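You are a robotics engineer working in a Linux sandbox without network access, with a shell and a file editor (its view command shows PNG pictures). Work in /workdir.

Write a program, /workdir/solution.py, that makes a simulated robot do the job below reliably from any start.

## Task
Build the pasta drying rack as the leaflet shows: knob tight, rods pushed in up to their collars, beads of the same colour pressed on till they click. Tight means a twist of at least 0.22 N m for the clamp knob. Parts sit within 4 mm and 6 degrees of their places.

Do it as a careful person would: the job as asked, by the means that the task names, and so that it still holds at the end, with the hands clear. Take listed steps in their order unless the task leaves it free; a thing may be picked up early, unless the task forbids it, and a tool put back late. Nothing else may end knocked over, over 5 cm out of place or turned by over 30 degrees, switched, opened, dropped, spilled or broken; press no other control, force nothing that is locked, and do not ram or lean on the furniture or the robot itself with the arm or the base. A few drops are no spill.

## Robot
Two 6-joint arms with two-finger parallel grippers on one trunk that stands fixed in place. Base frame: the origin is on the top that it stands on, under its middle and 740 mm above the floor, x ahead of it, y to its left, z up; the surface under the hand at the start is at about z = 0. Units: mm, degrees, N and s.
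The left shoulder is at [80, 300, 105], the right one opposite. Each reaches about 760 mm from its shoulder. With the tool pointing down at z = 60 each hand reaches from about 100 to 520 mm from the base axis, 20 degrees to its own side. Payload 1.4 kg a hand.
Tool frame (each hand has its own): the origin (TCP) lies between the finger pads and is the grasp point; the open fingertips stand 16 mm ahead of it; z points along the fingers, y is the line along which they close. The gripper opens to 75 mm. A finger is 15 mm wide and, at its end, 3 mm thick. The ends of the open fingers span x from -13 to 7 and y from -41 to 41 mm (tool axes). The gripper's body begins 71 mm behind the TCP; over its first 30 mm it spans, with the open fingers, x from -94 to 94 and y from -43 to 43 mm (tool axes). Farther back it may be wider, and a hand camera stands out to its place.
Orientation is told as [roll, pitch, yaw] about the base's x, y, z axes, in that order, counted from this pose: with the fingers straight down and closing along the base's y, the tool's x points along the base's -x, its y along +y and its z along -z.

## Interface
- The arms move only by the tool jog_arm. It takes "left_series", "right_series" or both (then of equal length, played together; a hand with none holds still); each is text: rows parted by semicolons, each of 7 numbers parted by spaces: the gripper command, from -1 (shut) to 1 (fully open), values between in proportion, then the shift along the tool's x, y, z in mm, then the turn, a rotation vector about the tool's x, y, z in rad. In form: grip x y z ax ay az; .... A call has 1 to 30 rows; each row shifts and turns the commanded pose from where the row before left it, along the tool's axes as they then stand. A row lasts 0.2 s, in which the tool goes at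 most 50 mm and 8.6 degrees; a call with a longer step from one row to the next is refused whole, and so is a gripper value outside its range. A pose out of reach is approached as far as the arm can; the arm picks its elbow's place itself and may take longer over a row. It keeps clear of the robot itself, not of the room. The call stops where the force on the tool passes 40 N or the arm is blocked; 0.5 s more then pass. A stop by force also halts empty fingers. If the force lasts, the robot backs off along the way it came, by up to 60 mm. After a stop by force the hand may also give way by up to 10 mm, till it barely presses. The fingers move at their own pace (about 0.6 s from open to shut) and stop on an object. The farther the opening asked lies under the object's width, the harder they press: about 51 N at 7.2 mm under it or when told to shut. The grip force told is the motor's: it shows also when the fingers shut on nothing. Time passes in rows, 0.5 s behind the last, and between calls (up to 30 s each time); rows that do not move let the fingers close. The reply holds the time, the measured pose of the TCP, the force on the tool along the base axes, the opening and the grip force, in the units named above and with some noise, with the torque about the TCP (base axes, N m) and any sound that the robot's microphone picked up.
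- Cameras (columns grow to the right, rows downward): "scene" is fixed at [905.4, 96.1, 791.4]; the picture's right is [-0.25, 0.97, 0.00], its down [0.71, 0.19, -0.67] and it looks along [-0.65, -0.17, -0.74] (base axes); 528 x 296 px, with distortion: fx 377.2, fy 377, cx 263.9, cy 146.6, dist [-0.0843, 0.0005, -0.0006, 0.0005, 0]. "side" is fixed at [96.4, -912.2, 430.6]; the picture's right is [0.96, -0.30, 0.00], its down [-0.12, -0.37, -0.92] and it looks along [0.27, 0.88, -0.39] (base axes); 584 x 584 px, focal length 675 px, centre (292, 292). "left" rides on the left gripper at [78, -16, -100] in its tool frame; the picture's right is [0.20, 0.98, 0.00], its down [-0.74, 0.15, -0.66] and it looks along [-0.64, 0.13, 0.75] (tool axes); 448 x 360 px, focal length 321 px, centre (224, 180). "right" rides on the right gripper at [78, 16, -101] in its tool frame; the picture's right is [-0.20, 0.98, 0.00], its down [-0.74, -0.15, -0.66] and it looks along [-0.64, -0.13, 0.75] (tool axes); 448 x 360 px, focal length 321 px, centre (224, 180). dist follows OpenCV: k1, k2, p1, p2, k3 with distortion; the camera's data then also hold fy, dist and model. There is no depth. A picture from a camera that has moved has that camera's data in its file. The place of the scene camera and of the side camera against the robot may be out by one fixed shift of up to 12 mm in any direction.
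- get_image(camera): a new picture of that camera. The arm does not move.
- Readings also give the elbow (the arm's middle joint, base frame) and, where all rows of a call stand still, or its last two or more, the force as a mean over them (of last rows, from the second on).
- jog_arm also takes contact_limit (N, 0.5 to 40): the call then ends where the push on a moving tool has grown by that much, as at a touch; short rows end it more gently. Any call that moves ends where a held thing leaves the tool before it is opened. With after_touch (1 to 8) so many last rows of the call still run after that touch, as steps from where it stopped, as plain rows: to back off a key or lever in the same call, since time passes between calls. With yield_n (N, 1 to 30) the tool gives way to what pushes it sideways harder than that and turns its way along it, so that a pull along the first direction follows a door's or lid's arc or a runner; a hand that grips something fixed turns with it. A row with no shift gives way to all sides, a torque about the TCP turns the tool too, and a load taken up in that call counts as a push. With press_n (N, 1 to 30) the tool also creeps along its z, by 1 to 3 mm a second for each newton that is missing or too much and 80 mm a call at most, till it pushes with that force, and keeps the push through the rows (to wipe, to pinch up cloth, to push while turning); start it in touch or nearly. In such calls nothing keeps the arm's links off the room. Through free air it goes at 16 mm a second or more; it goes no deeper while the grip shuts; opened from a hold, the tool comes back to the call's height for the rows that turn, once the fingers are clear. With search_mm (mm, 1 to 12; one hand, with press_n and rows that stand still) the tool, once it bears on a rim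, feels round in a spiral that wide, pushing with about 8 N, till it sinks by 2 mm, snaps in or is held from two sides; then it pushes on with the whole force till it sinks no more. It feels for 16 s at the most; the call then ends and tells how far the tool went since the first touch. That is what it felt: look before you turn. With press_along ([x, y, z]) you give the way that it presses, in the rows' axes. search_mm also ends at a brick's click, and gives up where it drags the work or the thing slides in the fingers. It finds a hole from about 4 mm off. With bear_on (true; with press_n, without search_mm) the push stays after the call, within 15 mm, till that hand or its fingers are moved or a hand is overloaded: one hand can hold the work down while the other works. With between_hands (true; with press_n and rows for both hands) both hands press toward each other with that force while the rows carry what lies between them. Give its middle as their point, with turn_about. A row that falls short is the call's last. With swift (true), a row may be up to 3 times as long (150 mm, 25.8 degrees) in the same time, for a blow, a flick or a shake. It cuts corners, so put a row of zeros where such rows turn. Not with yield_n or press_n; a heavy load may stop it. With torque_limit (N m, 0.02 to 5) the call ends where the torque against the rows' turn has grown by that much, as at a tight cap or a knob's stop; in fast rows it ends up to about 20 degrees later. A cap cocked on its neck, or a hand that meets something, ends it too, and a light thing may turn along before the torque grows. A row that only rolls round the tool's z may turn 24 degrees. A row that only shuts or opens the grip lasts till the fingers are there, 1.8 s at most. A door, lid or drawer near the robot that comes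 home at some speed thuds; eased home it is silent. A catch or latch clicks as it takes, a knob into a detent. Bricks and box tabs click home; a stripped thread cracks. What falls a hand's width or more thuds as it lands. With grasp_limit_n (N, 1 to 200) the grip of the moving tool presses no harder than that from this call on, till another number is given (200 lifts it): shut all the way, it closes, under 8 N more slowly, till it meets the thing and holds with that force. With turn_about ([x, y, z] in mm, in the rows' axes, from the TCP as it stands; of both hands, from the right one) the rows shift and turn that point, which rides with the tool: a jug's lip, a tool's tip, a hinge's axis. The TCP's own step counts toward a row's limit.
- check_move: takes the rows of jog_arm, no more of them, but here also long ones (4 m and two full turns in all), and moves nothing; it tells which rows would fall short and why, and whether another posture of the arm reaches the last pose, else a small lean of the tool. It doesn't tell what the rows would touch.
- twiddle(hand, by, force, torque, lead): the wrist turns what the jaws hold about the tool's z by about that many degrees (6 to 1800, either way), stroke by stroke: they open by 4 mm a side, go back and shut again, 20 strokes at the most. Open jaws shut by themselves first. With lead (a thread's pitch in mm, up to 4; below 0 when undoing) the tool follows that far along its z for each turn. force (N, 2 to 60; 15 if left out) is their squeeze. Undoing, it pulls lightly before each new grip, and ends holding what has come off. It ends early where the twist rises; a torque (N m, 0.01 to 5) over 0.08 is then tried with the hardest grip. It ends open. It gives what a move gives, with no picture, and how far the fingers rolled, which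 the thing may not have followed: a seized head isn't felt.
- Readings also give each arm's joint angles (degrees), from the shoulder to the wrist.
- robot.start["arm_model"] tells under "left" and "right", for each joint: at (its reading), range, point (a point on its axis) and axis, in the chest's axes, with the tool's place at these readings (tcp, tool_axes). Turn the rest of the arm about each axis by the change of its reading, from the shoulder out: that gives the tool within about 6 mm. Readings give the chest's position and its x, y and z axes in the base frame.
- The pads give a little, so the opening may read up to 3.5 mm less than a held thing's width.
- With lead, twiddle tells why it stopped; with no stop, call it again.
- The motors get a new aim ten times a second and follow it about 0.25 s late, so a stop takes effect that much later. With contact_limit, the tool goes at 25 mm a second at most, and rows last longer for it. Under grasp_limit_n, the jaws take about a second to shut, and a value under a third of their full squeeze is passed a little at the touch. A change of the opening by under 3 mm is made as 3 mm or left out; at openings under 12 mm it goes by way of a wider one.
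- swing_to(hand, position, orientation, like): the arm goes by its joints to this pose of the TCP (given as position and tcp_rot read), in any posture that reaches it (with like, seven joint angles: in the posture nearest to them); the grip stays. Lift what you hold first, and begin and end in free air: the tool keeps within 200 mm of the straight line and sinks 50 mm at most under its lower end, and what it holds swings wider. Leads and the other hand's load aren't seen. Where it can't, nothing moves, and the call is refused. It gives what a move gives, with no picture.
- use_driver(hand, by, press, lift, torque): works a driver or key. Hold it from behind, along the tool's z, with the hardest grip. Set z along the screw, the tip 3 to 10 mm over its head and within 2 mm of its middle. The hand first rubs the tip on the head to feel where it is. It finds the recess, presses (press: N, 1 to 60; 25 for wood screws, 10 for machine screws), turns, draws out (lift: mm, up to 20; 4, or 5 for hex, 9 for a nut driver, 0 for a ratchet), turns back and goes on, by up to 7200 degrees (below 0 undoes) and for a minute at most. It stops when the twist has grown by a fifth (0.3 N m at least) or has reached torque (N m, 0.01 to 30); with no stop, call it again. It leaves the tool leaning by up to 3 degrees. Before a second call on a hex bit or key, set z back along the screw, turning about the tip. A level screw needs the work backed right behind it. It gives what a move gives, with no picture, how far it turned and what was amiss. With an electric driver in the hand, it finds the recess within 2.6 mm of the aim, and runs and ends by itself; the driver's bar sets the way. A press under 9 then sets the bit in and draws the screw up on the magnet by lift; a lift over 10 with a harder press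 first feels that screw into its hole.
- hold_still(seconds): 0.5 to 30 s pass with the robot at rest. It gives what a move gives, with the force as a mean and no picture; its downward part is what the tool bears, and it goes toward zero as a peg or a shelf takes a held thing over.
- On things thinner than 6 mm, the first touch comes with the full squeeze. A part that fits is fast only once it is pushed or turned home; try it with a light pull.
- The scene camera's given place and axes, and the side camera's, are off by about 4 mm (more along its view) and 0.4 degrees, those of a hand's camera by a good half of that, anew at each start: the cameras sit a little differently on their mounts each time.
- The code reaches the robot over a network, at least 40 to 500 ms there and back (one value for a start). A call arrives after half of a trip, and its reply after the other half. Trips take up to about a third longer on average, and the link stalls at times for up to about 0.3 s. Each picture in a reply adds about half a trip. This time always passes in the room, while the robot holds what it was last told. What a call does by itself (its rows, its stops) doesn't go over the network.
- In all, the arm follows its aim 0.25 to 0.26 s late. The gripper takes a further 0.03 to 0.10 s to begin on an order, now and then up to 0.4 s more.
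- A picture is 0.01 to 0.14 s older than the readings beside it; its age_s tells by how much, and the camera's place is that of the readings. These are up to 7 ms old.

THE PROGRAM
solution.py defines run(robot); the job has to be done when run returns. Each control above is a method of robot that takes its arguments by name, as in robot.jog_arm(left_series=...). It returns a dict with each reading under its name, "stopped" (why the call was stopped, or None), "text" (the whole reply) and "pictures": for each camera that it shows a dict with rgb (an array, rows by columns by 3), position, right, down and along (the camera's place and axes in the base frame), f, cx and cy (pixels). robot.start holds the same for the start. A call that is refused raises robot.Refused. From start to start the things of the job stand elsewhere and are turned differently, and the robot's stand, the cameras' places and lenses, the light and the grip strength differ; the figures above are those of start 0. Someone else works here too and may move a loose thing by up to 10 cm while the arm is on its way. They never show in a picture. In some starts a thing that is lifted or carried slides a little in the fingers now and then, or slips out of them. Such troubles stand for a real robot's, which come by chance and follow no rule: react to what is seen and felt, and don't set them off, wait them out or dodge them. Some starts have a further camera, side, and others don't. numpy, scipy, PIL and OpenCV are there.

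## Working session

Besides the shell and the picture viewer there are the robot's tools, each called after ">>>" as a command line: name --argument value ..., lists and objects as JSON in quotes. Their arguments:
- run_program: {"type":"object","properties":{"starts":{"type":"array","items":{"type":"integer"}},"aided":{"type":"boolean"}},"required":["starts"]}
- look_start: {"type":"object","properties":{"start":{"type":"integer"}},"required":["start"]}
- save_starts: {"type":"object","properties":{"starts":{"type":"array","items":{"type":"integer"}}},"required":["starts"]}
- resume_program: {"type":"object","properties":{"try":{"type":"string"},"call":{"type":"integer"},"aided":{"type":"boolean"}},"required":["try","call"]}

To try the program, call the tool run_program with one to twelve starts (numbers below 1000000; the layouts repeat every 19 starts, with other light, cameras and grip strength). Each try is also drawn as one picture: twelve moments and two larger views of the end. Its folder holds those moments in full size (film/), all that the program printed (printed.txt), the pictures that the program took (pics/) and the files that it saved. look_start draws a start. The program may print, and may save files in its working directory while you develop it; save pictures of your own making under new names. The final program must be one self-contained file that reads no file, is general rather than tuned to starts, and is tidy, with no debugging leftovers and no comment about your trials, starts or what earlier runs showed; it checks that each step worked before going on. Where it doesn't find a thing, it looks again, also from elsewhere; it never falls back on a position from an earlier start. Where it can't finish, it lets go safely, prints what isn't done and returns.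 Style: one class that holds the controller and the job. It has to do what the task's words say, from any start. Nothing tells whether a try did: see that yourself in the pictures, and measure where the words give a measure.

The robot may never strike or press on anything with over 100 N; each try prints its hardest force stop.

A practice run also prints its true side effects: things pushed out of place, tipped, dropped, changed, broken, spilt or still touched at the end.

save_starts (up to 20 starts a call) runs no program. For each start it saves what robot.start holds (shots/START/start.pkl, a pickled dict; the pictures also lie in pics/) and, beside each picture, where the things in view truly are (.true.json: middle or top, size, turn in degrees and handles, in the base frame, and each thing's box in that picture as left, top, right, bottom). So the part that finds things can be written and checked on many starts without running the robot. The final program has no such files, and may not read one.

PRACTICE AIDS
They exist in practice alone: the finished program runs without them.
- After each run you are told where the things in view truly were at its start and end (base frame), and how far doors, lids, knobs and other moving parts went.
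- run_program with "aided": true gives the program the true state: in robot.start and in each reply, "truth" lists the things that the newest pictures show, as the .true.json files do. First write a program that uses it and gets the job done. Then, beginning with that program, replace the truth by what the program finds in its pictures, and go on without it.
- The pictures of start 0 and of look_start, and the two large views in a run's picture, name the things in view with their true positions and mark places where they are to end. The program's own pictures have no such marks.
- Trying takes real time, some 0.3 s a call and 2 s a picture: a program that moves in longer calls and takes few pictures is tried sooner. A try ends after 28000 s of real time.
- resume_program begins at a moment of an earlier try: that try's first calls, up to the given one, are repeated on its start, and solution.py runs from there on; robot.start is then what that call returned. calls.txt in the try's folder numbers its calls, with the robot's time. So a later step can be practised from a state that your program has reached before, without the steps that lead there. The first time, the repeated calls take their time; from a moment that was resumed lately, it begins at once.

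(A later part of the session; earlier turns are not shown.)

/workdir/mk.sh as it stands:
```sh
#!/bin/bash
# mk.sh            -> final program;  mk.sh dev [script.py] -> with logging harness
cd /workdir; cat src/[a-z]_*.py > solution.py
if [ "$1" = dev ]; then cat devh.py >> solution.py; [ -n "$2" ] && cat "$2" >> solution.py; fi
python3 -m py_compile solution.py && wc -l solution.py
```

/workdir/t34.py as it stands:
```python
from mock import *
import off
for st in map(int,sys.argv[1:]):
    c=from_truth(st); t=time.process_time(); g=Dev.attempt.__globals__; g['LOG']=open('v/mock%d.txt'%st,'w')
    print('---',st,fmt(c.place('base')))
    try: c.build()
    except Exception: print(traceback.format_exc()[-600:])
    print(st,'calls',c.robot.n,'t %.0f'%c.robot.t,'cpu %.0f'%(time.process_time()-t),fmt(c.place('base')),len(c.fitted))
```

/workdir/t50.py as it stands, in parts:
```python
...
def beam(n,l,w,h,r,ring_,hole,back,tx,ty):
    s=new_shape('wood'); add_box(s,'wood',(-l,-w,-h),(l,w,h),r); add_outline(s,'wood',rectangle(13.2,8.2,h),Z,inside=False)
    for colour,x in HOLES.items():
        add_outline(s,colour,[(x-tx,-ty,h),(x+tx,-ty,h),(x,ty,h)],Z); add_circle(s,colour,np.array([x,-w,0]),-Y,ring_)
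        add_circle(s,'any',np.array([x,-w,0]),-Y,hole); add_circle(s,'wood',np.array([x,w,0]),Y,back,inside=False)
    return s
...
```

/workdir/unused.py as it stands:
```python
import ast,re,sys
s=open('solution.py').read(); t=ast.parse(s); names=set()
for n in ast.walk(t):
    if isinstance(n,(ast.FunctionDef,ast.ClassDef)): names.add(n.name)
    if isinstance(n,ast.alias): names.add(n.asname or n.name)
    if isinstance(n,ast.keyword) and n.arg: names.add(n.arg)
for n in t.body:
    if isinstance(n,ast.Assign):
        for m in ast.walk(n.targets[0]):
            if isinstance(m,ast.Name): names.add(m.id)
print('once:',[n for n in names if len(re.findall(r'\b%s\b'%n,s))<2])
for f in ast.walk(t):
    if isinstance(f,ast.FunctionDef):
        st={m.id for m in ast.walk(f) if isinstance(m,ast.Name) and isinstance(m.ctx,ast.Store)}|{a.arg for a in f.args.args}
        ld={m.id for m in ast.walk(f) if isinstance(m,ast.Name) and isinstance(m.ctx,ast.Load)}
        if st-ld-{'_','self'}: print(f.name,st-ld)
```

```bash
cd /workdir && ./mk.sh dev && (time (python3 t34.py 0 1 2 3 4 5 6 7 8 9 > m0.txt 2>&1 & python3 t34.py 10 11 12 13 14 15 16 17 18 > m1.txt 2>&1; wait)); cat m0.txt m1.txt | cut -c1-200
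```

```text
2422 solution.py
--- 0 [394. -35.   0.] y91.0 t0.0
0 calls 402 t 757 cpu 53 [369.8 -70.1   0. ] y3.8 t0.0 12
--- 1 [310. -75.   0.] y-15.0 t0.0
1 calls 387 t 698 cpu 26 [310.5 -74.9   0. ] y-15.1 t0.0 12
--- 2 [220. -96.   0.] y-1.0 t0.0
2 calls 397 t 733 cpu 54 [292.  -50.6  -0. ] y-3.2 t0.0 12
--- 3 [222.   3.   0.] y-1.0 t0.0
Trouble: no hand can move the green bead
Trouble: no hand can move the green bead
Trouble: no hand can move the red bead
Trouble: no hand can move the red bead
3 calls 410 t 750 cpu 75 [249.5  11.1   0. ] y3.7 t0.0 12
--- 4 [232. -33.   0.] y4.0 t0.0
4 calls 376 t 695 cpu 37 [233.  -33.1  -0. ] y4.0 t0.0 12
--- 5 [312. -37.   0.] y7.0 t0.0
5 calls 375 t 685 cpu 35 [313.3 -36.7   0. ] y6.8 t0.0 12
--- 6 [387.  -1.   0.] y-3.0 t0.0
6 calls 386 t 665 cpu 32 [387.9  -0.9   0. ] y-3.3 t0.0 12
--- 7 [365.  19.   0.] y-6.0 t0.0
7 calls 382 t 684 cpu 27 [366.2  18.8   0. ] y-6.3 t0.0 12
--- 8 [304. -96.   0.] y2.0 t0.0
8 calls 391 t 728 cpu 33 [304.1 -95.9  -0. ] y1.8 t0.0 12
--- 9 [246. -32.   0.] y-173.0 t0.0
9 calls 412 t 769 cpu 47 [272.8 -10.8   0. ] y-3.8 t0.0 12
--- 10 [278.  11.   0.] y9.0 t0.0
10 calls 379 t 690 cpu 30 [278.9  11.1   0. ] y9.0 t0.0 12
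--- 11 [370. -91.   0.] y5.0 t0.0
11 calls 375 t 691 cpu 26 [371.1 -90.9   0. ] y5.1 t0.0 12
--- 12 [348. -32.   0.] y4.0 t0.0
12 calls 388 t 695 cpu 24 [349.  -31.8   0. ] y4.0 t0.0 12
--- 13 [305. -79.   0.] y0.0 t0.0
13 calls 378 t 691 cpu 27 [305.2 -79.    0. ] y-0.2 t0.0 12
--- 14 [ 371. -100.    0.] y-6.0 t0.0
Trouble: there is no way to lay the green rod down
14 calls 429 t 778 cpu 207 [ 370.5 -100.     0. ] y-6.1 t0.0 12
--- 15 [273. -34.   0.] y-166.0 t0.0
15 calls 374 t 695 cpu 33 [273.8 -33.8   0. ] y13.7 t0.0 12
--- 16 [222. -88.   0.] y4.0 t0.0
16 calls 380 t 698 cpu 50 [293.  -71.1  -0. ] y-10.5 t0.0 12
--- 17 [284.  12.   0.] y3.0 t0.0
17 calls 373 t 678 cpu 29 [285.2  12.1   0. ] y2.9 t0.0 12
--- 18 [284. -92.   0.] y166.0 t0.0
18 calls 394 t 709 cpu 43 [292.4 -70.   -0. ] y-9.7 t0.0 12
real	7m57.146s
user	14m53.276s
sys	0m1.149s
```

```bash
cd /workdir && cp -r src src_bak41 && ./mk.sh && awk 'length>120' src/*.py; python3 unused.py; grep -n "open(\|os\.\|environ\|truth\|pickle\|import " solution.py; tail -5 solution.py
```

```text
2302 solution.py
once: ['run', 'indices', '__init__', 'return_predecessors', 'return_index', 'default', 'endpoint', 'indexing', 'borderMode', 'maxsize', 'torque_limit']
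2:import re
3:from functools import lru_cache
4:from itertools import compress, groupby, islice, product
5:from types import SimpleNamespace
7:import cv2
8:import numpy as np
9:from scipy.linalg import block_diag
10:from scipy.sparse.csgraph import dijkstra
11:from scipy.spatial import ConvexHull
12:from scipy.spatial.transform import Rotation
            self.attempt(self.park, hand)


def run(robot):
    RackBuilder(robot).build()
```

>>> run_program --starts '[199,155,152,147,149,160,129,131,132,134,135,137]'

```text
start 199: the program ran to its end; ended at 1520 s after 701 calls; force stops 0; side effects: none; picture: runs/041_start199/film.png
truly, at the start (base frame, mm): pasta rack base middle [246.0, -32.0, 15.0], turned 97.0 degrees; pasta rack post middle [415.0, 279.0, 95.0], turned -92.0 degrees; pasta rack beam middle [316.0, 139.0, 29.0], turned 83.0 degrees; clamp disc middle [360.0, 282.0, 22.0], turned -92.0 degrees; red drying rod middle [318.0, -324.0, 29.0], turned 4.0 degrees; yellow drying rod middle [368.0, -320.0, 29.0], turned 4.0 degrees; green drying rod middle [418.0, -316.0, 29.0], turned 4.0 degrees; blue drying rod middle [268.0, -328.0, 29.0], turned 4.0 degrees; clamp knob middle [542.0, 236.0, 15.0], turned 85.0 degrees; red end bead middle [247.0, 211.0, 26.0], turned 157.0 degrees; yellow end bead middle [302.0, 209.0, 26.0], turned 157.0 degrees; green end bead middle [250.0, 286.0, 26.0], turned 157.0 degrees; blue end bead middle [305.0, 284.0, 26.0], turned 157.0 degrees; rod holder middle [343.0, -322.0, 15.0], turned -86.0 degrees; pasta rack parts holder middle [331.0, 198.0, 9.0], turned -92.0 degrees; pasta drying rack leaflet middle [565.0, -40.0, 133.0], turned -90.0 degrees
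truly, at the end (base frame, mm): pasta rack base middle [252.0, -20.0, 15.0], turned 90.0 degrees; pasta rack post middle [252.0, -20.0, 99.0], turned -90.0 degrees; pasta rack beam middle [252.0, -20.0, 151.0], turned -91.0 degrees; clamp disc middle [251.0, -21.0, 170.0], turned -163.0 degrees; red drying rod middle [164.0, -18.0, 150.0], turned 179.0 degrees; yellow drying rod middle [210.0, -20.0, 150.0], turned 0.0 degrees; green drying rod middle [294.0, -22.0, 150.0], turned -1.0 degrees; blue drying rod middle [340.0, -23.0, 150.0], turned 177.0 degrees; clamp knob middle [252.0, -20.0, 191.0], turned 123.0 degrees; red end bead middle [166.0, 101.0, 150.0], turned 174.0 degrees; yellow end bead middle [210.0, 100.0, 150.0], turned 172.0 degrees; green end bead middle [297.0, 98.0, 150.0], turned 177.0 degrees; blue end bead middle [345.0, 96.0, 150.0], turned 176.0 degrees; rod holder middle [344.0, -322.0, 15.0], turned -85.0 degrees; pasta rack parts holder middle [331.0, 198.0, 9.0], turned -92.0 degrees; pasta drying rack leaflet middle [565.0, -40.0, 133.0], turned -90.0 degrees
Trouble: the knob is not where it was

start 155: the program ran to its end; ended at 1305 s after 708 calls; force stops 0; side effects: none; picture: runs/041_start155/film.png
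truly, at the start (base frame, mm): pasta rack base middle [222.0, 3.0, 15.0], turned -91.0 degrees; pasta rack post middle [325.0, 330.0, 95.0], turned -90.0 degrees; pasta rack beam middle [245.0, 165.0, 29.0], turned -90.0 degrees; clamp disc middle [270.0, 330.0, 22.0], turned -90.0 degrees; red drying rod middle [228.0, -234.0, 29.0], turned 0.0 degrees; yellow drying rod middle [278.0, -234.0, 29.0], turned 0.0 degrees; green drying rod middle [328.0, -234.0, 29.0], turned 0.0 degrees; blue drying rod middle [178.0, -234.0, 29.0], turned 0.0 degrees; clamp knob middle [259.0, 269.0, 31.0], turned -164.0 degrees; red end bead middle [160.0, 255.0, 26.0], turned 160.0 degrees; yellow end bead middle [215.0, 255.0, 26.0], turned 160.0 degrees; green end bead middle [160.0, 330.0, 26.0], turned 160.0 degrees; blue end bead middle [215.0, 330.0, 26.0], turned 160.0 degrees; pasta rack parts holder middle [245.0, 245.0, 9.0], turned -90.0 degrees; rod holder middle [252.0, -234.0, 15.0], turned -90.0 degrees; pasta drying rack leaflet middle [465.0, 10.0, 133.0], turned -90.0 degrees
truly, at the end (base frame, mm): pasta rack base middle [226.0, 1.0, 15.0], turned -87.0 degrees; pasta rack post middle [226.0, 1.0, 99.0], turned -88.0 degrees; pasta rack beam middle [226.0, 1.0, 151.0], turned -88.0 degrees; clamp disc middle [225.0, 1.0, 170.0], turned 159.0 degrees; red drying rod middle [138.0, -3.0, 150.0], turned 3.0 degrees; yellow drying rod middle [184.0, -1.0, 150.0], turned 3.0 degrees; green drying rod middle [268.0, 2.0, 150.0], turned 3.0 degrees; blue drying rod middle [313.0, 3.0, 150.0], turned -179.0 degrees; clamp knob middle [226.0, 1.0, 191.0], turned 34.0 degrees; red end bead middle [133.0, 116.0, 150.0], turned 5.0 degrees; yellow end bead middle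 [179.0, 118.0, 150.0], turned 9.0 degrees; green end bead middle [262.0, 121.0, 150.0], turned 4.0 degrees; blue end bead middle [310.0, 122.0, 150.0], turned 6.0 degrees; pasta rack parts holder middle [245.0, 245.0, 9.0], turned -90.0 degrees; rod holder middle [253.0, -234.0, 15.0], turned -90.0 degrees; pasta drying rack leaflet middle [465.0, 10.0, 133.0], turned -90.0 degrees
Trouble: no hand can move the green bead
Trouble: no hand can move the green bead
Trouble: no hand can move the red bead
Trouble: no hand can move the red bead

start 152: the program ran to its end; ended at 1308 s after 674 calls; force stops 0; side effects: none; picture: runs/041_start152/film.png
truly, at the start (base frame, mm): pasta rack base middle [394.0, -35.0, 15.0], turned 1.0 degrees; pasta rack post middle [475.0, 280.0, 95.0], turned -90.0 degrees; pasta rack beam middle [395.0, 115.0, 29.0], turned -90.0 degrees; clamp disc middle [420.0, 280.0, 22.0], turned -90.0 degrees; red drying rod middle [355.0, -346.0, 29.0], turned 5.0 degrees; yellow drying rod middle [405.0, -342.0, 29.0], turned 5.0 degrees; green drying rod middle [455.0, -337.0, 29.0], turned 5.0 degrees; blue drying rod middle [305.0, -351.0, 29.0], turned 5.0 degrees; clamp knob middle [484.0, 178.0, 31.0], turned 113.0 degrees; red end bead middle [310.0, 205.0, 26.0], turned 160.0 degrees; yellow end bead middle [365.0, 205.0, 26.0], turned 160.0 degrees; green end bead middle [310.0, 280.0, 26.0], turned 160.0 degrees; blue end bead middle [365.0, 280.0, 26.0], turned 160.0 degrees; rod holder middle [379.0, -344.0, 15.0], turned -85.0 degrees; pasta rack parts holder middle [395.0, 195.0, 9.0], turned -90.0 degrees; pasta drying rack leaflet middle [615.0, -40.0, 133.0], turned -90.0 degrees
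truly, at the end (base frame, mm): pasta rack base middle [363.0, -64.0, 15.0], turned -91.0 degrees; pasta rack post middle [363.0, -64.0, 99.0], turned 88.0 degrees; pasta rack beam middle [363.0, -64.0, 151.0], turned -92.0 degrees; clamp disc middle [363.0, -64.0, 170.0], turned -146.0 degrees; red drying rod middle [275.0, -60.0, 150.0], turned -2.0 degrees; yellow drying rod middle [321.0, -62.0, 150.0], turned -2.0 degrees; green drying rod middle [405.0, -65.0, 150.0], turned -2.0 degrees; blue drying rod middle [451.0, -68.0, 150.0], turned -3.0 degrees; clamp knob middle [363.0, -64.0, 191.0], turned 3.0 degrees; red end bead middle [278.0, 59.0, 150.0], turned 2.0 degrees; yellow end bead middle [326.0, 57.0, 150.0], turned -2.0 degrees; green end bead middle [409.0, 54.0, 150.0], turned -2.0 degrees; blue end bead middle [458.0, 51.0, 150.0], turned 176.0 degrees; rod holder middle [379.0, -344.0, 15.0], turned -85.0 degrees; pasta rack parts holder middle [395.0, 195.0, 9.0], turned -90.0 degrees

start 147: the program ran to its end; ended at 1182 s after 688 calls; force stops 0; side effects: none; picture: runs/041_start147/film.png
truly, at the start (base frame, mm): pasta rack base middle [371.0, -100.0, 15.0], turned -96.0 degrees; pasta rack post middle [461.0, 227.0, 95.0], turned -96.0 degrees; pasta rack beam middle [335.0, 48.0, 29.0], turned -87.0 degrees; clamp disc middle [501.0, 173.0, 18.0], turned 12.0 degrees; red drying rod middle [351.0, -398.0, 29.0], turned 11.0 degrees; yellow drying rod middle [400.0, -388.0, 29.0], turned 11.0 degrees; green drying rod middle [449.0, -378.0, 29.0], turned 11.0 degrees; blue drying rod middle [302.0, -408.0, 29.0], turned 11.0 degrees; clamp knob middle [411.0, 177.0, 31.0], turned -4.0 degrees;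 red end bead middle [289.0, 169.0, 26.0], turned 154.0 degrees; yellow end bead middle [343.0, 164.0, 26.0], turned 154.0 degrees; green end bead middle [296.0, 244.0, 26.0], turned 154.0 degrees; blue end bead middle [351.0, 238.0, 26.0], turned 154.0 degrees; rod holder middle [375.0, -393.0, 15.0], turned -79.0 degrees; pasta rack parts holder middle [372.0, 151.0, 9.0], turned -96.0 degrees; pasta drying rack leaflet middle [615.0, -90.0, 133.0], turned -90.0 degrees
truly, at the end (base frame, mm): pasta rack base middle [371.0, -100.0, 15.0], turned -96.0 degrees; pasta rack post middle [371.0, -100.0, 99.0], turned -96.0 degrees; pasta rack beam middle [371.0, -100.0, 151.0], turned -97.0 degrees; clamp disc middle [372.0, -100.0, 170.0], turned 69.0 degrees; red drying rod middle [284.0, -89.0, 150.0], turned 173.0 degrees; yellow drying rod middle [330.0, -96.0, 150.0], turned 173.0 degrees; green drying rod middle [413.0, -106.0, 150.0], turned 173.0 degrees; blue drying rod middle [459.0, -112.0, 150.0], turned 171.0 degrees; clamp knob middle [371.0, -100.0, 191.0], turned -69.0 degrees; red end bead middle [299.0, 29.0, 150.0], turned 164.0 degrees; yellow end bead middle [344.0, 22.0, 150.0], turned 172.0 degrees; green end bead middle [428.0, 12.0, 150.0], turned 173.0 degrees; blue end bead middle [476.0, 6.0, 150.0], turned 171.0 degrees; rod holder middle [376.0, -393.0, 15.0], turned -78.0 degrees; pasta rack parts holder middle [372.0, 151.0, 9.0], turned -96.0 degrees
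Trouble: the disc is not where it was

start 149: the program ran to its end; ended at 1208 s after 652 calls; force stops 0; side effects: none; picture: runs/041_start149/film.png
truly, at the start (base frame, mm): pasta rack base middle [222.0, -88.0, 15.0], turned -86.0 degrees; pasta rack post middle [363.0, 224.0, 95.0], turned -95.0 degrees; pasta rack beam middle [210.0, 74.0, 29.0], turned -67.0 degrees; clamp disc middle [308.0, 229.0, 22.0], turned -95.0 degrees; red drying rod middle [263.0, -342.0, 29.0], turned -2.0 degrees; yellow drying rod middle [313.0, -344.0, 29.0], turned -2.0 degrees; green drying rod middle [363.0, -346.0, 29.0], turned -2.0 degrees; blue drying rod middle [213.0, -340.0, 29.0], turned -2.0 degrees; clamp knob middle [353.0, 122.0, 31.0], turned -25.0 degrees; red end bead middle [192.0, 163.0, 26.0], turned 155.0 degrees; yellow end bead middle [247.0, 158.0, 26.0], turned 155.0 degrees; green end bead middle [198.0, 238.0, 26.0], turned 155.0 degrees; blue end bead middle [253.0, 233.0, 26.0], turned 155.0 degrees; rod holder middle [288.0, -343.0, 15.0], turned -92.0 degrees; pasta rack parts holder middle [276.0, 146.0, 9.0], turned -95.0 degrees; pasta drying rack leaflet middle [515.0, -90.0, 133.0], turned -90.0 degrees
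truly, at the end (base frame, mm): pasta rack base middle [279.0, -73.0, 15.0], turned -93.0 degrees; pasta rack post middle [279.0, -73.0, 99.0], turned -94.0 degrees; pasta rack beam middle [279.0, -73.0, 151.0], turned -95.0 degrees; clamp disc middle [279.0, -72.0, 170.0], turned -148.0 degrees; red drying rod middle [192.0, -66.0, 150.0], turned 176.0 degrees; yellow drying rod middle [238.0, -70.0, 150.0], turned 176.0 degrees; green drying rod middle [322.0, -76.0, 150.0], turned 175.0 degrees; blue drying rod middle [367.0, -80.0, 150.0], turned 174.0 degrees; clamp knob middle [279.0, -73.0, 191.0], turned -133.0 degrees; red end bead middle [199.0, 53.0, 150.0], turned 1.0 degrees; yellow end bead middle [245.0, 49.0, 150.0], turned 176.0 degrees; green end bead middle [331.0, 43.0, 150.0], turned 173.0 degrees; blue end bead middle [379.0, 39.0, 150.0], turned 174.0 degrees; rod holder middle [289.0, -343.0, 15.0], turned -92.0 degrees; pasta rack parts holder middle [276.0, 146.0, 9.0], turned -95.0 degrees; pasta drying rack leaflet middle [515.0, -90.0, 133.0], turned -90.0 degrees

start 160: the program ran to its end; ended at 1148 s after 671 calls; force stops 0; side effects: none; picture: runs/041_start160/film.png
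truly, at the start (base frame, mm): pasta rack base middle [304.0, -96.0, 15.0], turned -88.0 degrees; pasta rack post middle [457.0, 221.0, 95.0], turned -92.0 degrees; pasta rack beam middle [338.0, 83.0, 29.0], turned 93.0 degrees; clamp disc middle [402.0, 223.0, 22.0], turned -92.0 degrees; red drying rod middle [356.0, -361.0, 29.0], turned 9.0 degrees; yellow drying rod middle [406.0, -353.0, 29.0], turned 9.0 degrees; green drying rod middle [455.0, -345.0, 29.0], turned 9.0 degrees; blue drying rod middle [307.0, -369.0, 29.0], turned 9.0 degrees; clamp knob middle [487.0, 166.0, 31.0], turned 122.0 degrees; red end bead middle [290.0, 152.0, 26.0], turned 157.0 degrees; yellow end bead middle [344.0, 150.0, 26.0], turned 157.0 degrees; green end bead middle [293.0, 227.0, 26.0], turned 157.0 degrees; blue end bead middle [347.0, 225.0, 26.0], turned 157.0 degrees; rod holder middle [380.0, -357.0, 15.0], turned -81.0 degrees; pasta rack parts holder middle [374.0, 139.0, 9.0], turned -92.0 degrees; pasta drying rack leaflet middle [615.0, -90.0, 133.0], turned -90.0 degrees
truly, at the end (base frame, mm): pasta rack base middle [304.0, -96.0, 15.0], turned -89.0 degrees; pasta rack post middle [304.0, -96.0, 99.0], turned -90.0 degrees; pasta rack beam middle [304.0, -96.0, 151.0], turned -91.0 degrees; clamp disc middle [304.0, -96.0, 170.0], turned -141.0 degrees; red drying rod middle [216.0, -95.0, 150.0], turned 0.0 degrees; yellow drying rod middle [262.0, -96.0, 150.0], turned 180.0 degrees; green drying rod middle [346.0, -97.0, 150.0], turned -1.0 degrees; blue drying rod middle [392.0, -98.0, 150.0], turned 178.0 degrees; clamp knob middle [304.0, -96.0, 191.0], turned 2.0 degrees; red end bead middle [215.0, 24.0, 150.0], turned 1.0 degrees; yellow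 end bead middle [263.0, 23.0, 150.0], turned 0.0 degrees; green end bead middle [348.0, 22.0, 150.0], turned 0.0 degrees; blue end bead middle [395.0, 22.0, 150.0], turned 1.0 degrees; rod holder middle [381.0, -357.0, 15.0], turned -81.0 degrees; pasta rack parts holder middle [374.0, 139.0, 9.0], turned -92.0 degrees; pasta drying rack leaflet middle [615.0, -90.0, 133.0], turned -90.0 degrees
Trouble: the blue bead is not where it was
Trouble: no hand can move the blue bead
Trouble: no hand can move the blue bead

start 129: the program ran to its end; ended at 1069 s after 645 calls; force stops 0; side effects: none; picture: runs/041_start129/film.png
truly, at the start (base frame, mm): pasta rack base middle [273.0, -34.0, 15.0], turned 104.0 degrees; pasta rack post middle [475.0, 280.0, 95.0], turned -90.0 degrees; pasta rack beam middle [395.0, 115.0, 29.0], turned -90.0 degrees; clamp disc middle [431.0, 216.0, 22.0], turned 147.0 degrees; red drying rod middle [354.0, -315.0, 29.0], turned 5.0 degrees; yellow drying rod middle [404.0, -311.0, 29.0], turned 5.0 degrees; green drying rod middle [454.0, -307.0, 29.0], turned 5.0 degrees; blue drying rod middle [305.0, -319.0, 29.0], turned 5.0 degrees; clamp knob middle [504.0, 207.0, 31.0], turned 156.0 degrees; red end bead middle [310.0, 205.0, 26.0], turned 160.0 degrees; yellow end bead middle [365.0, 205.0, 26.0], turned 160.0 degrees; green end bead middle [310.0, 280.0, 26.0], turned 160.0 degrees; blue end bead middle [365.0, 280.0, 26.0], turned 160.0 degrees; rod holder middle [379.0, -313.0, 15.0], turned -85.0 degrees; pasta rack parts holder middle [395.0, 195.0, 9.0], turned -90.0 degrees; pasta drying rack leaflet middle [615.0, -40.0, 133.0], turned -90.0 degrees
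truly, at the end (base frame, mm): pasta rack base middle [273.0, -34.0, 15.0], turned 104.0 degrees; pasta rack post middle [273.0, -34.0, 99.0], turned -77.0 degrees; pasta rack beam middle [273.0, -34.0, 151.0], turned -78.0 degrees; clamp disc middle [273.0, -33.0, 170.0], turned 92.0 degrees; red drying rod middle [187.0, -53.0, 150.0], turned -168.0 degrees; yellow drying rod middle [232.0, -43.0, 150.0], turned 13.0 degrees; green drying rod middle [314.0, -25.0, 150.0], turned 12.0 degrees; blue drying rod middle [359.0, -16.0, 150.0], turned 11.0 degrees; clamp knob middle [273.0, -34.0, 191.0], turned 33.0 degrees; red end bead middle [161.0, 64.0, 150.0], turned -177.0 degrees; yellow end bead middle [205.0, 73.0, 150.0], turned 176.0 degrees; green end bead middle [289.0, 91.0, 150.0], turned 14.0 degrees; blue end bead middle [336.0, 101.0, 150.0], turned 12.0 degrees; rod holder middle [379.0, -313.0, 15.0], turned -85.0 degrees; pasta rack parts holder middle [395.0, 195.0, 9.0], turned -90.0 degrees

start 131: the program ran to its end; ended at 1041 s after 602 calls; force stops 0; side effects: none; picture: runs/041_start131/film.png
truly, at the start (base frame, mm): pasta rack base middle [284.0, 12.0, 15.0], turned -87.0 degrees; pasta rack post middle [375.0, 330.0, 95.0], turned -90.0 degrees; pasta rack beam middle [295.0, 165.0, 29.0], turned -90.0 degrees; clamp disc middle [320.0, 330.0, 22.0], turned -90.0 degrees; red drying rod middle [273.0, -260.0, 29.0], turned 0.0 degrees; yellow drying rod middle [323.0, -260.0, 29.0], turned 0.0 degrees; green drying rod middle [373.0, -260.0, 29.0], turned 0.0 degrees; blue drying rod middle [223.0, -260.0, 29.0], turned 0.0 degrees; clamp knob middle [336.0, 255.0, 31.0], turned 18.0 degrees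; red end bead middle [210.0, 255.0, 26.0], turned 160.0 degrees; yellow end bead middle [265.0, 255.0, 26.0], turned 160.0 degrees; green end bead middle [210.0, 330.0, 26.0], turned 160.0 degrees; blue end bead middle [265.0, 330.0, 26.0], turned 160.0 degrees; pasta rack parts holder middle [295.0, 245.0, 9.0], turned -90.0 degrees; rod holder middle [297.0, -260.0, 15.0], turned -90.0 degrees; pasta drying rack leaflet middle [515.0, 10.0, 133.0], turned -90.0 degrees
truly, at the end (base frame, mm): pasta rack base middle [284.0, 12.0, 15.0], turned -87.0 degrees; pasta rack post middle [284.0, 12.0, 99.0], turned -88.0 degrees; pasta rack beam middle [285.0, 13.0, 151.0], turned -89.0 degrees; clamp disc middle [285.0, 12.0, 170.0], turned -157.0 degrees; red drying rod middle [197.0, 11.0, 150.0], turned 2.0 degrees; yellow drying rod middle [243.0, 11.0, 150.0], turned 2.0 degrees; green drying rod middle [326.0, 13.0, 150.0], turned 2.0 degrees; blue drying rod middle [373.0, 14.0, 150.0], turned 0.0 degrees; clamp knob middle [284.0, 13.0, 191.0], turned -103.0 degrees; red end bead middle [193.0, 130.0, 150.0], turned 4.0 degrees; yellow end bead middle [240.0, 130.0, 150.0], turned 3.0 degrees; green end bead middle [323.0, 132.0, 150.0], turned -179.0 degrees; blue end bead middle [374.0, 133.0, 150.0], turned 5.0 degrees; rod holder middle [299.0, -260.0, 15.0], turned -90.0 degrees; pasta rack parts holder middle [295.0, 245.0, 9.0], turned -90.0 degrees; pasta drying rack leaflet middle [515.0, 10.0, 133.0], turned -90.0 degrees

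start 132: the program ran to its end; ended at 1247 s after 620 calls; force stops 0; side effects: none; picture: runs/041_start132/film.png
truly, at the start (base frame, mm): pasta rack base middle [284.0, -92.0, 15.0], turned 76.0 degrees; pasta rack post middle [454.0, 239.0, 95.0], turned -87.0 degrees; pasta rack beam middle [384.0, 70.0, 29.0], turned -87.0 degrees; clamp disc middle [400.0, 236.0, 22.0], turned -87.0 degrees; red drying rod middle [354.0, -380.0, 29.0], turned 0.0 degrees; yellow drying rod middle [404.0, -380.0, 29.0], turned 0.0 degrees; green drying rod middle [454.0, -380.0, 29.0], turned 0.0 degrees; blue drying rod middle [304.0, -380.0, 29.0], turned 0.0 degrees; clamp knob middle [456.0, 182.0, 31.0], turned -176.0 degrees; red end bead middle [294.0, 155.0, 26.0], turned 163.0 degrees; yellow end bead middle [349.0, 158.0, 26.0], turned 163.0 degrees; green end bead middle [290.0, 230.0, 26.0], turned 163.0 degrees; blue end bead middle [345.0, 233.0, 26.0], turned 163.0 degrees; pasta rack parts holder middle [379.0, 150.0, 9.0], turned -87.0 degrees; rod holder middle [379.0, -380.0, 15.0], turned -90.0 degrees; pasta drying rack leaflet middle [615.0, -90.0, 133.0], turned -90.0 degrees
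truly, at the end (base frame, mm): pasta rack base middle [292.0, -87.0, 15.0], turned 80.0 degrees; pasta rack post middle [291.0, -87.0, 99.0], turned -101.0 degrees; pasta rack beam middle [292.0, -87.0, 151.0], turned -102.0 degrees; clamp disc middle [291.0, -87.0, 170.0], turned -138.0 degrees; red drying rod middle [205.0, -69.0, 150.0], turned -11.0 degrees; yellow drying rod middle [251.0, -79.0, 150.0], turned -12.0 degrees; green drying rod middle [333.0, -96.0, 150.0], turned -12.0 degrees; blue drying rod middle [377.0, -106.0, 150.0], turned -12.0 degrees; clamp knob middle [291.0, -87.0, 191.0], turned 64.0 degrees; red end bead middle [229.0, 48.0, 150.0], turned -10.0 degrees; yellow end bead middle [276.0, 38.0, 150.0], turned -11.0 degrees; green end bead middle [358.0, 20.0, 150.0], turned -10.0 degrees; blue end bead middle [402.0, 10.0, 150.0], turned -11.0 degrees; rod holder middle [379.0, -380.0, 15.0], turned -90.0 degrees; pasta rack parts holder middle [379.0, 150.0, 9.0], turned -87.0 degrees
Trouble: the disc is not where it was

start 134: the program ran to its end; ended at 999 s after 598 calls; force stops 0; side effects: none; picture: runs/041_start134/film.png
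truly, at the start (base frame, mm): pasta rack base middle [310.0, -75.0, 15.0], turned -105.0 degrees; pasta rack post middle [459.0, 247.0, 95.0], turned -90.0 degrees; pasta rack beam middle [379.0, 83.0, 29.0], turned -90.0 degrees; clamp disc middle [404.0, 247.0, 22.0], turned -90.0 degrees; red drying rod middle [354.0, -341.0, 29.0], turned 1.0 degrees; yellow drying rod middle [404.0, -341.0, 29.0], turned 1.0 degrees; green drying rod middle [454.0, -340.0, 29.0], turned 1.0 degrees; blue drying rod middle [304.0, -342.0, 29.0], turned 1.0 degrees; clamp knob middle [469.0, 172.0, 31.0], turned -70.0 degrees; red end bead middle [294.0, 173.0, 26.0], turned 159.0 degrees; yellow end bead middle [349.0, 173.0, 26.0], turned 159.0 degrees; green end bead middle [294.0, 248.0, 26.0], turned 159.0 degrees; blue end bead middle [349.0, 248.0, 26.0], turned 159.0 degrees; rod holder middle [378.0, -341.0, 15.0], turned -89.0 degrees; pasta rack parts holder middle [379.0, 163.0, 9.0], turned -90.0 degrees; pasta drying rack leaflet middle [615.0, -90.0, 133.0], turned -90.0 degrees
truly, at the end (base frame, mm): pasta rack base middle [310.0, -75.0, 15.0], turned -105.0 degrees; pasta rack post middle [310.0, -75.0, 99.0], turned -106.0 degrees; pasta rack beam middle [310.0, -75.0, 151.0], turned -107.0 degrees; clamp disc middle [310.0, -74.0, 170.0], turned -142.0 degrees; red drying rod middle [226.0, -49.0, 150.0], turned 163.0 degrees; yellow drying rod middle [270.0, -63.0, 150.0], turned 163.0 degrees; green drying rod middle [350.0, -87.0, 150.0], turned -17.0 degrees; blue drying rod middle [394.0, -101.0, 150.0], turned -17.0 degrees; clamp knob middle [310.0, -75.0, 191.0], turned 169.0 degrees; red end bead middle [260.0, 65.0, 150.0], turned -14.0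 degrees; yellow end bead middle [304.0, 51.0, 150.0], turned -7.0 degrees; green end bead middle [385.0, 27.0, 150.0], turned 163.0 degrees; blue end bead middle [428.0, 13.0, 150.0], turned 163.0 degrees; rod holder middle [379.0, -341.0, 15.0], turned -89.0 degrees; pasta rack parts holder middle [379.0, 163.0, 9.0], turned -90.0 degrees

start 135: the program ran to its end; ended at 1346 s after 727 calls; force stops 0; side effects: none; picture: runs/041_start135/film.png
truly, at the start (base frame, mm): pasta rack base middle [220.0, -96.0, 15.0], turned -91.0 degrees; pasta rack post middle [406.0, 244.0, 95.0], turned -91.0 degrees; pasta rack beam middle [322.0, 81.0, 29.0], turned -91.0 degrees; clamp disc middle [351.0, 245.0, 22.0], turned -91.0 degrees; red drying rod middle [297.0, -368.0, 29.0], turned 8.0 degrees; yellow drying rod middle [347.0, -361.0, 29.0], turned 8.0 degrees; green drying rod middle [396.0, -354.0, 29.0], turned 8.0 degrees; blue drying rod middle [248.0, -375.0, 29.0], turned 8.0 degrees; clamp knob middle [346.0, 151.0, 31.0], turned -2.0 degrees; red end bead middle [239.0, 173.0, 26.0], turned 158.0 degrees; yellow end bead middle [294.0, 171.0, 26.0], turned 158.0 degrees; green end bead middle [241.0, 248.0, 26.0], turned 158.0 degrees; blue end bead middle [296.0, 246.0, 26.0], turned 158.0 degrees; pasta rack parts holder middle [324.0, 161.0, 9.0], turned -91.0 degrees; rod holder middle [321.0, -365.0, 15.0], turned -82.0 degrees; pasta drying rack leaflet middle [561.0, -96.0, 133.0], turned -90.0 degrees
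truly, at the end (base frame, mm): pasta rack base middle [263.0, -69.0, 15.0], turned -92.0 degrees; pasta rack post middle [263.0, -69.0, 99.0], turned -92.0 degrees; pasta rack beam middle [263.0, -69.0, 151.0], turned -94.0 degrees; clamp disc middle [263.0, -69.0, 170.0], turned -142.0 degrees; red drying rod middle [175.0, -64.0, 150.0], turned 176.0 degrees; yellow drying rod middle [221.0, -67.0, 150.0], turned 176.0 degrees; green drying rod middle [305.0, -72.0, 150.0], turned -4.0 degrees; blue drying rod middle [351.0, -76.0, 150.0], turned -5.0 degrees; clamp knob middle [263.0, -69.0, 191.0], turned -114.0 degrees; red end bead middle [183.0, 55.0, 150.0], turned -2.0 degrees; yellow end bead middle [228.0, 52.0, 150.0], turned 175.0 degrees; green end bead middle [313.0, 46.0, 150.0], turned -2.0 degrees; blue end bead middle [362.0, 43.0, 150.0], turned -4.0 degrees; rod holder middle [321.0, -365.0, 15.0], turned -82.0 degrees; pasta rack parts holder middle [324.0, 161.0, 9.0], turned -91.0 degrees; pasta drying rack leaflet middle [561.0, -96.0, 133.0], turned -90.0 degrees
Trouble: the green rod is stuck in its hole

start 137: the program ran to its end; ended at 1202 s after 638 calls; force stops 0; side effects: none; picture: runs/041_start137/film.png
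truly, at the start (base frame, mm): pasta rack base middle [232.0, -33.0, 15.0], turned -86.0 degrees; pasta rack post middle [375.0, 280.0, 95.0], turned -90.0 degrees; pasta rack beam middle [206.0, 123.0, 29.0], turned -70.0 degrees; clamp disc middle [363.0, 233.0, 22.0], turned 171.0 degrees; red drying rod middle [264.0, -300.0, 29.0], turned -1.0 degrees; yellow drying rod middle [314.0, -301.0, 29.0], turned -1.0 degrees; green drying rod middle [364.0, -302.0, 29.0], turned -1.0 degrees; blue drying rod middle [214.0, -299.0, 29.0], turned -1.0 degrees; clamp knob middle [357.0, 168.0, 31.0], turned 104.0 degrees; red end bead middle [210.0, 205.0, 26.0], turned 160.0 degrees; yellow end bead middle [265.0, 205.0, 26.0], turned 160.0 degrees; green end bead middle [210.0, 280.0, 26.0], turned 160.0 degrees; blue end bead middle [265.0, 280.0, 26.0], turned 160.0 degrees; rod holder middle [288.0, -300.0, 15.0], turned -91.0 degrees; pasta rack parts holder middle [295.0, 195.0, 9.0], turned -90.0 degrees; pasta drying rack leaflet middle [515.0, -40.0, 133.0], turned -90.0 degrees
truly, at the end (base frame, mm): pasta rack base middle [232.0, -33.0, 15.0], turned -86.0 degrees; pasta rack post middle [232.0, -33.0, 99.0], turned -87.0 degrees; pasta rack beam middle [232.0, -33.0, 151.0], turned -89.0 degrees; clamp disc middle [232.0, -33.0, 170.0], turned 102.0 degrees; red drying rod middle [143.0, -36.0, 150.0], turned -180.0 degrees; yellow drying rod middle [189.0, -34.0, 150.0], turned -179.0 degrees; green drying rod middle [273.0, -32.0, 150.0], turned 2.0 degrees; blue drying rod middle [319.0, -31.0, 150.0], turned 1.0 degrees; clamp knob middle [232.0, -33.0, 191.0], turned -12.0 degrees; red end bead middle [142.0, 83.0, 150.0], turned 176.0 degrees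; yellow end bead middle [186.0, 85.0, 150.0], turned -179.0 degrees; green end bead middle [270.0, 87.0, 150.0], turned 3.0 degrees; blue end bead middle [317.0, 88.0, 150.0], turned 178.0 degrees; rod holder middle [287.0, -301.0, 15.0], turned -91.0 degrees; pasta rack parts holder middle [295.0, 195.0, 9.0], turned -90.0 degrees; pasta drying rack leaflet middle [515.0, -40.0, 133.0], turned -90.0 degrees
Trouble: the beam is not where it was
```

```bash
cd /workdir && ls runs/041_start199 && cat runs/041_start199/printed.txt | cut -c1-300 | head -20 && tail -3 runs/041_start199/calls.txt | cut -c1-300
```

```text
calls.txt
film
film.png
pics
printed.txt
solution.py
Trouble: the knob is not where it was
699 1515.0 s jog_arm
700 1515.4 s get_image
701 1519.7 s jog_arm
```

View /workdir/runs/041_start135/film.png

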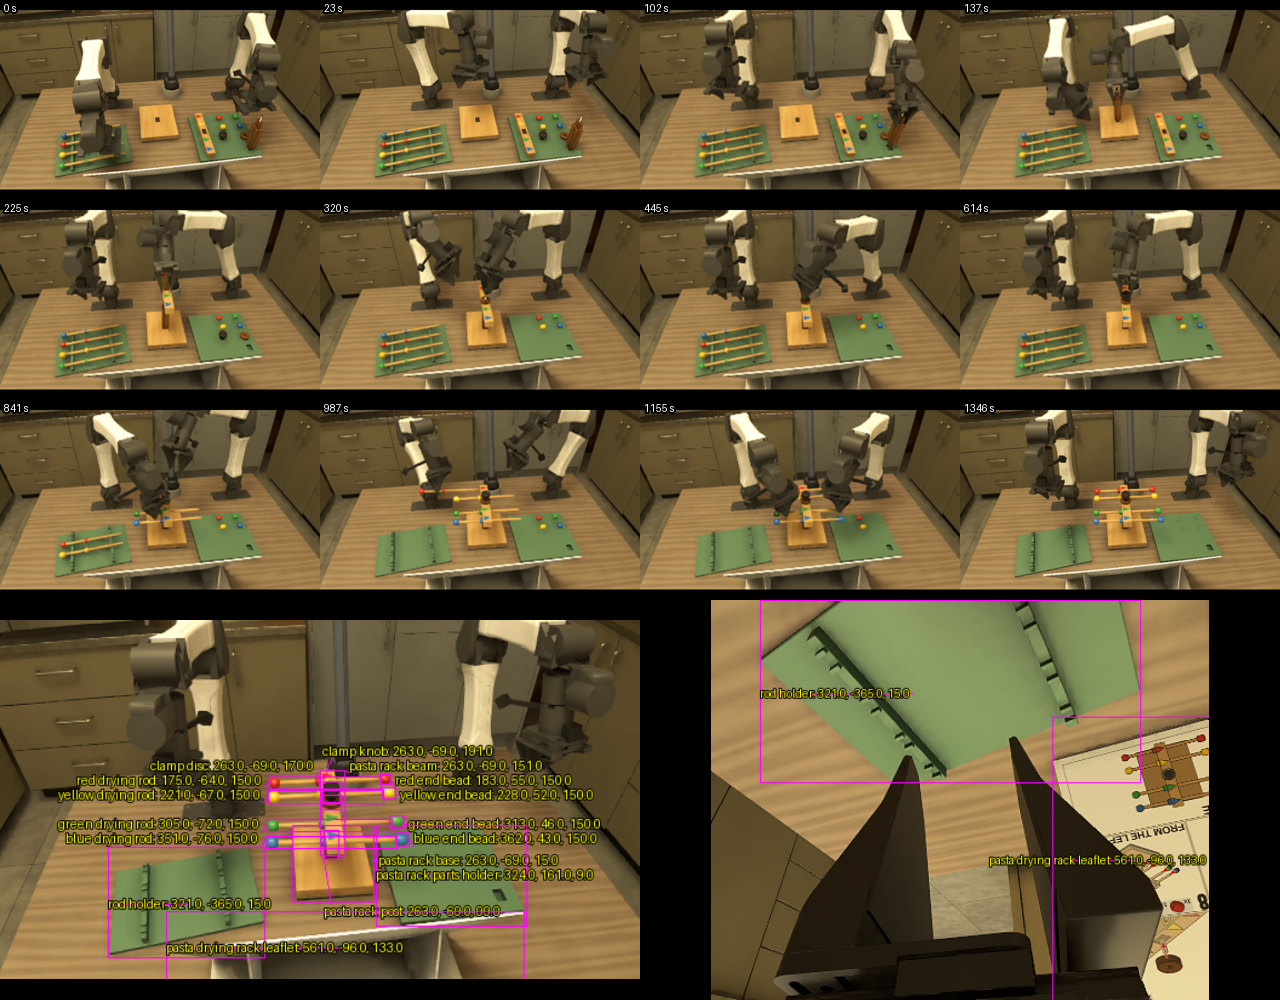

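```bash
cd /workdir && cat > chk41.py <<'E'
import numpy as np
# start: beam(x,y,yaw), rods r,y,g,b, beads r,y,g,b
D={199:((252,-20,-91),[(164,-18),(210,-20),(294,-22),(340,-23)],[(166,101),(210,100),(297,98),(345,96)]),
155:((226,1,-88),[(138,-3),(184,-1),(268,2),(313,3)],[(133,116),(179,118),(262,121),(310,122)]),
152:((363,-64,-92),[(275,-60),(321,-62),(405,-65),(451,-68)],[(278,59),(326,57),(409,54),(458,51)]),
147:((371,-100,-97),[(284,-89),(330,-96),(413,-106),(459,-112)],[(299,29),(344,22),(428,12),(476,6)]),
149:((279,-73,-95),[(192,-66),(238,-70),(322,-76),(367,-80)],[(199,53),(245,49),(331,43),(379,39)]),
160:((304,-96,-91),[(216,-95),(262,-96),(346,-97),(392,-98)],[(215,24),(263,23),(348,22),(395,22)]),
129:((273,-34,-78),[(187,-53),(232,-43),(314,-25),(359,-16)],[(161,64),(205,73),(289,91),(336,101)]),
131:((285,13,-89),[(197,11),(243,11),(326,13),(373,14)],[(193,130),(240,130),(323,132),(374,133)]),
132:((292,-87,-102),[(205,-69),(251,-79),(333,-96),(377,-106)],[(229,48),(276,38),(358,20),(402,10)]),
134:((310,-75,-107),[(226,-49),(270,-63),(350,-87),(394,-101)],[(260,65),(304,51),(385,27),(428,13)]),
135:((263,-69,-94),[(175,-64),(221,-67),(305,-72),(351,-76)],[(183,55),(228,52),(313,46),(362,43)]),
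137:((232,-33,-89),[(143,-36),(189,-34),(273,-32),(319,-31)],[(142,83),(186,85),(270,87),(317,88)])}
for s,(b,r,e) in D.items():
    a=np.radians(b[2]+90); R=np.array([[np.cos(a),np.sin(a)],[-np.sin(a),np.cos(a)]])
    rl=(np.array(r)-b[:2])@R.T; el=(np.array(e)-b[:2])@R.T
    print(s,'rod off',np.round(rl-np.c_[[-88,-42,42,88],[0]*4],1).tolist(),'bead-rod',np.round(np.linalg.norm(np.array(e)-r,axis=1),1),'bead side',np.round(el[:,0]-[-88,-42,42,88],1))
E
python3 chk41.py
```

```text
199 rod off [[-0.0, 0.5], [0.0, -0.7], [0.0, -1.3], [0.0, -1.5]] bead-rod [119.  120.  120.  119.1] bead side [-0.1 -2.1  0.9  3. ]
155 rod off [[-0.1, -0.9], [-0.0, -0.5], [0.0, -0.5], [-1.0, -1.0]] bead-rod [119.1 119.1 119.2 119. ] bead side [-0.9 -0.9 -1.8  0.2]
152 rod off [[-0.1, 0.9], [-0.0, 0.5], [0.0, 0.5], [0.1, -0.9]] bead-rod [119.  119.1 119.1 119.2] bead side [-1.2  0.8 -0.1  2.9]
147 rod off [[0.3, 0.3], [0.8, -1.0], [0.4, -0.8], [0.8, -1.2]] bead-rod [118.9 118.8 118.9 119.2] bead side [0.8 0.3 0.9 3.3]
149 rod off [[0.7, -0.6], [0.9, -0.6], [1.1, 0.8], [0.3, 0.7]] bead-rod [119.2 119.2 119.3 119.6] bead side [-2.7 -2.5 -0.3  1.9]
160 rod off [[-0.0, -0.5], [0.0, -0.7], [0.0, -0.3], [0.0, -0.5]] bead-rod [119. 119. 119. 120.] bead side [-3.1 -1.1 -0.1  0.9]
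129 rod off [[-0.1, -0.7], [0.0, -0.3], [-0.0, 0.3], [-0.1, -0.3]] bead-rod [119.9 119.1 118.7 119.2] bead side [-1.2 -2.3 -0.4  1.7]
131 rod off [[-0.0, -0.5], [-0.0, -1.3], [-1.0, -0.7], [0.0, -0.5]] bead-rod [119.1 119.  119.  119. ] bead side [-1.9 -1.  -1.9  3.1]
132 rod off [[-0.8, -0.5], [0.2, -0.7], [-0.0, -0.3], [-0.9, -0.9]] bead-rod [119.4 119.6 118.7 118.7] bead side [-1.7  0.4  0.3 -0.6]
134 rod off [[0.1, 0.3], [0.2, -0.2], [-0.2, 0.2], [-0.1, -0.3]] bead-rod [119.  119.  119.3 119. ] bead side [-0.7 -0.6 -0.1 -0.9]
135 rod off [[-0.1, -1.2], [-0.0, -0.9], [0.1, -0.1], [0.3, -0.8]] bead-rod [119.3 119.2 118.3 119.5] bead side [-0.5 -1.4 -0.1  2.9]
137 rod off [[-1.0, -1.4], [-1.0, -0.2], [-1.0, 0.3], [-1.0, 0.5]] bead-rod [119. 119. 119. 119.] bead side [ 0.  -1.9 -1.9 -0.9]
```

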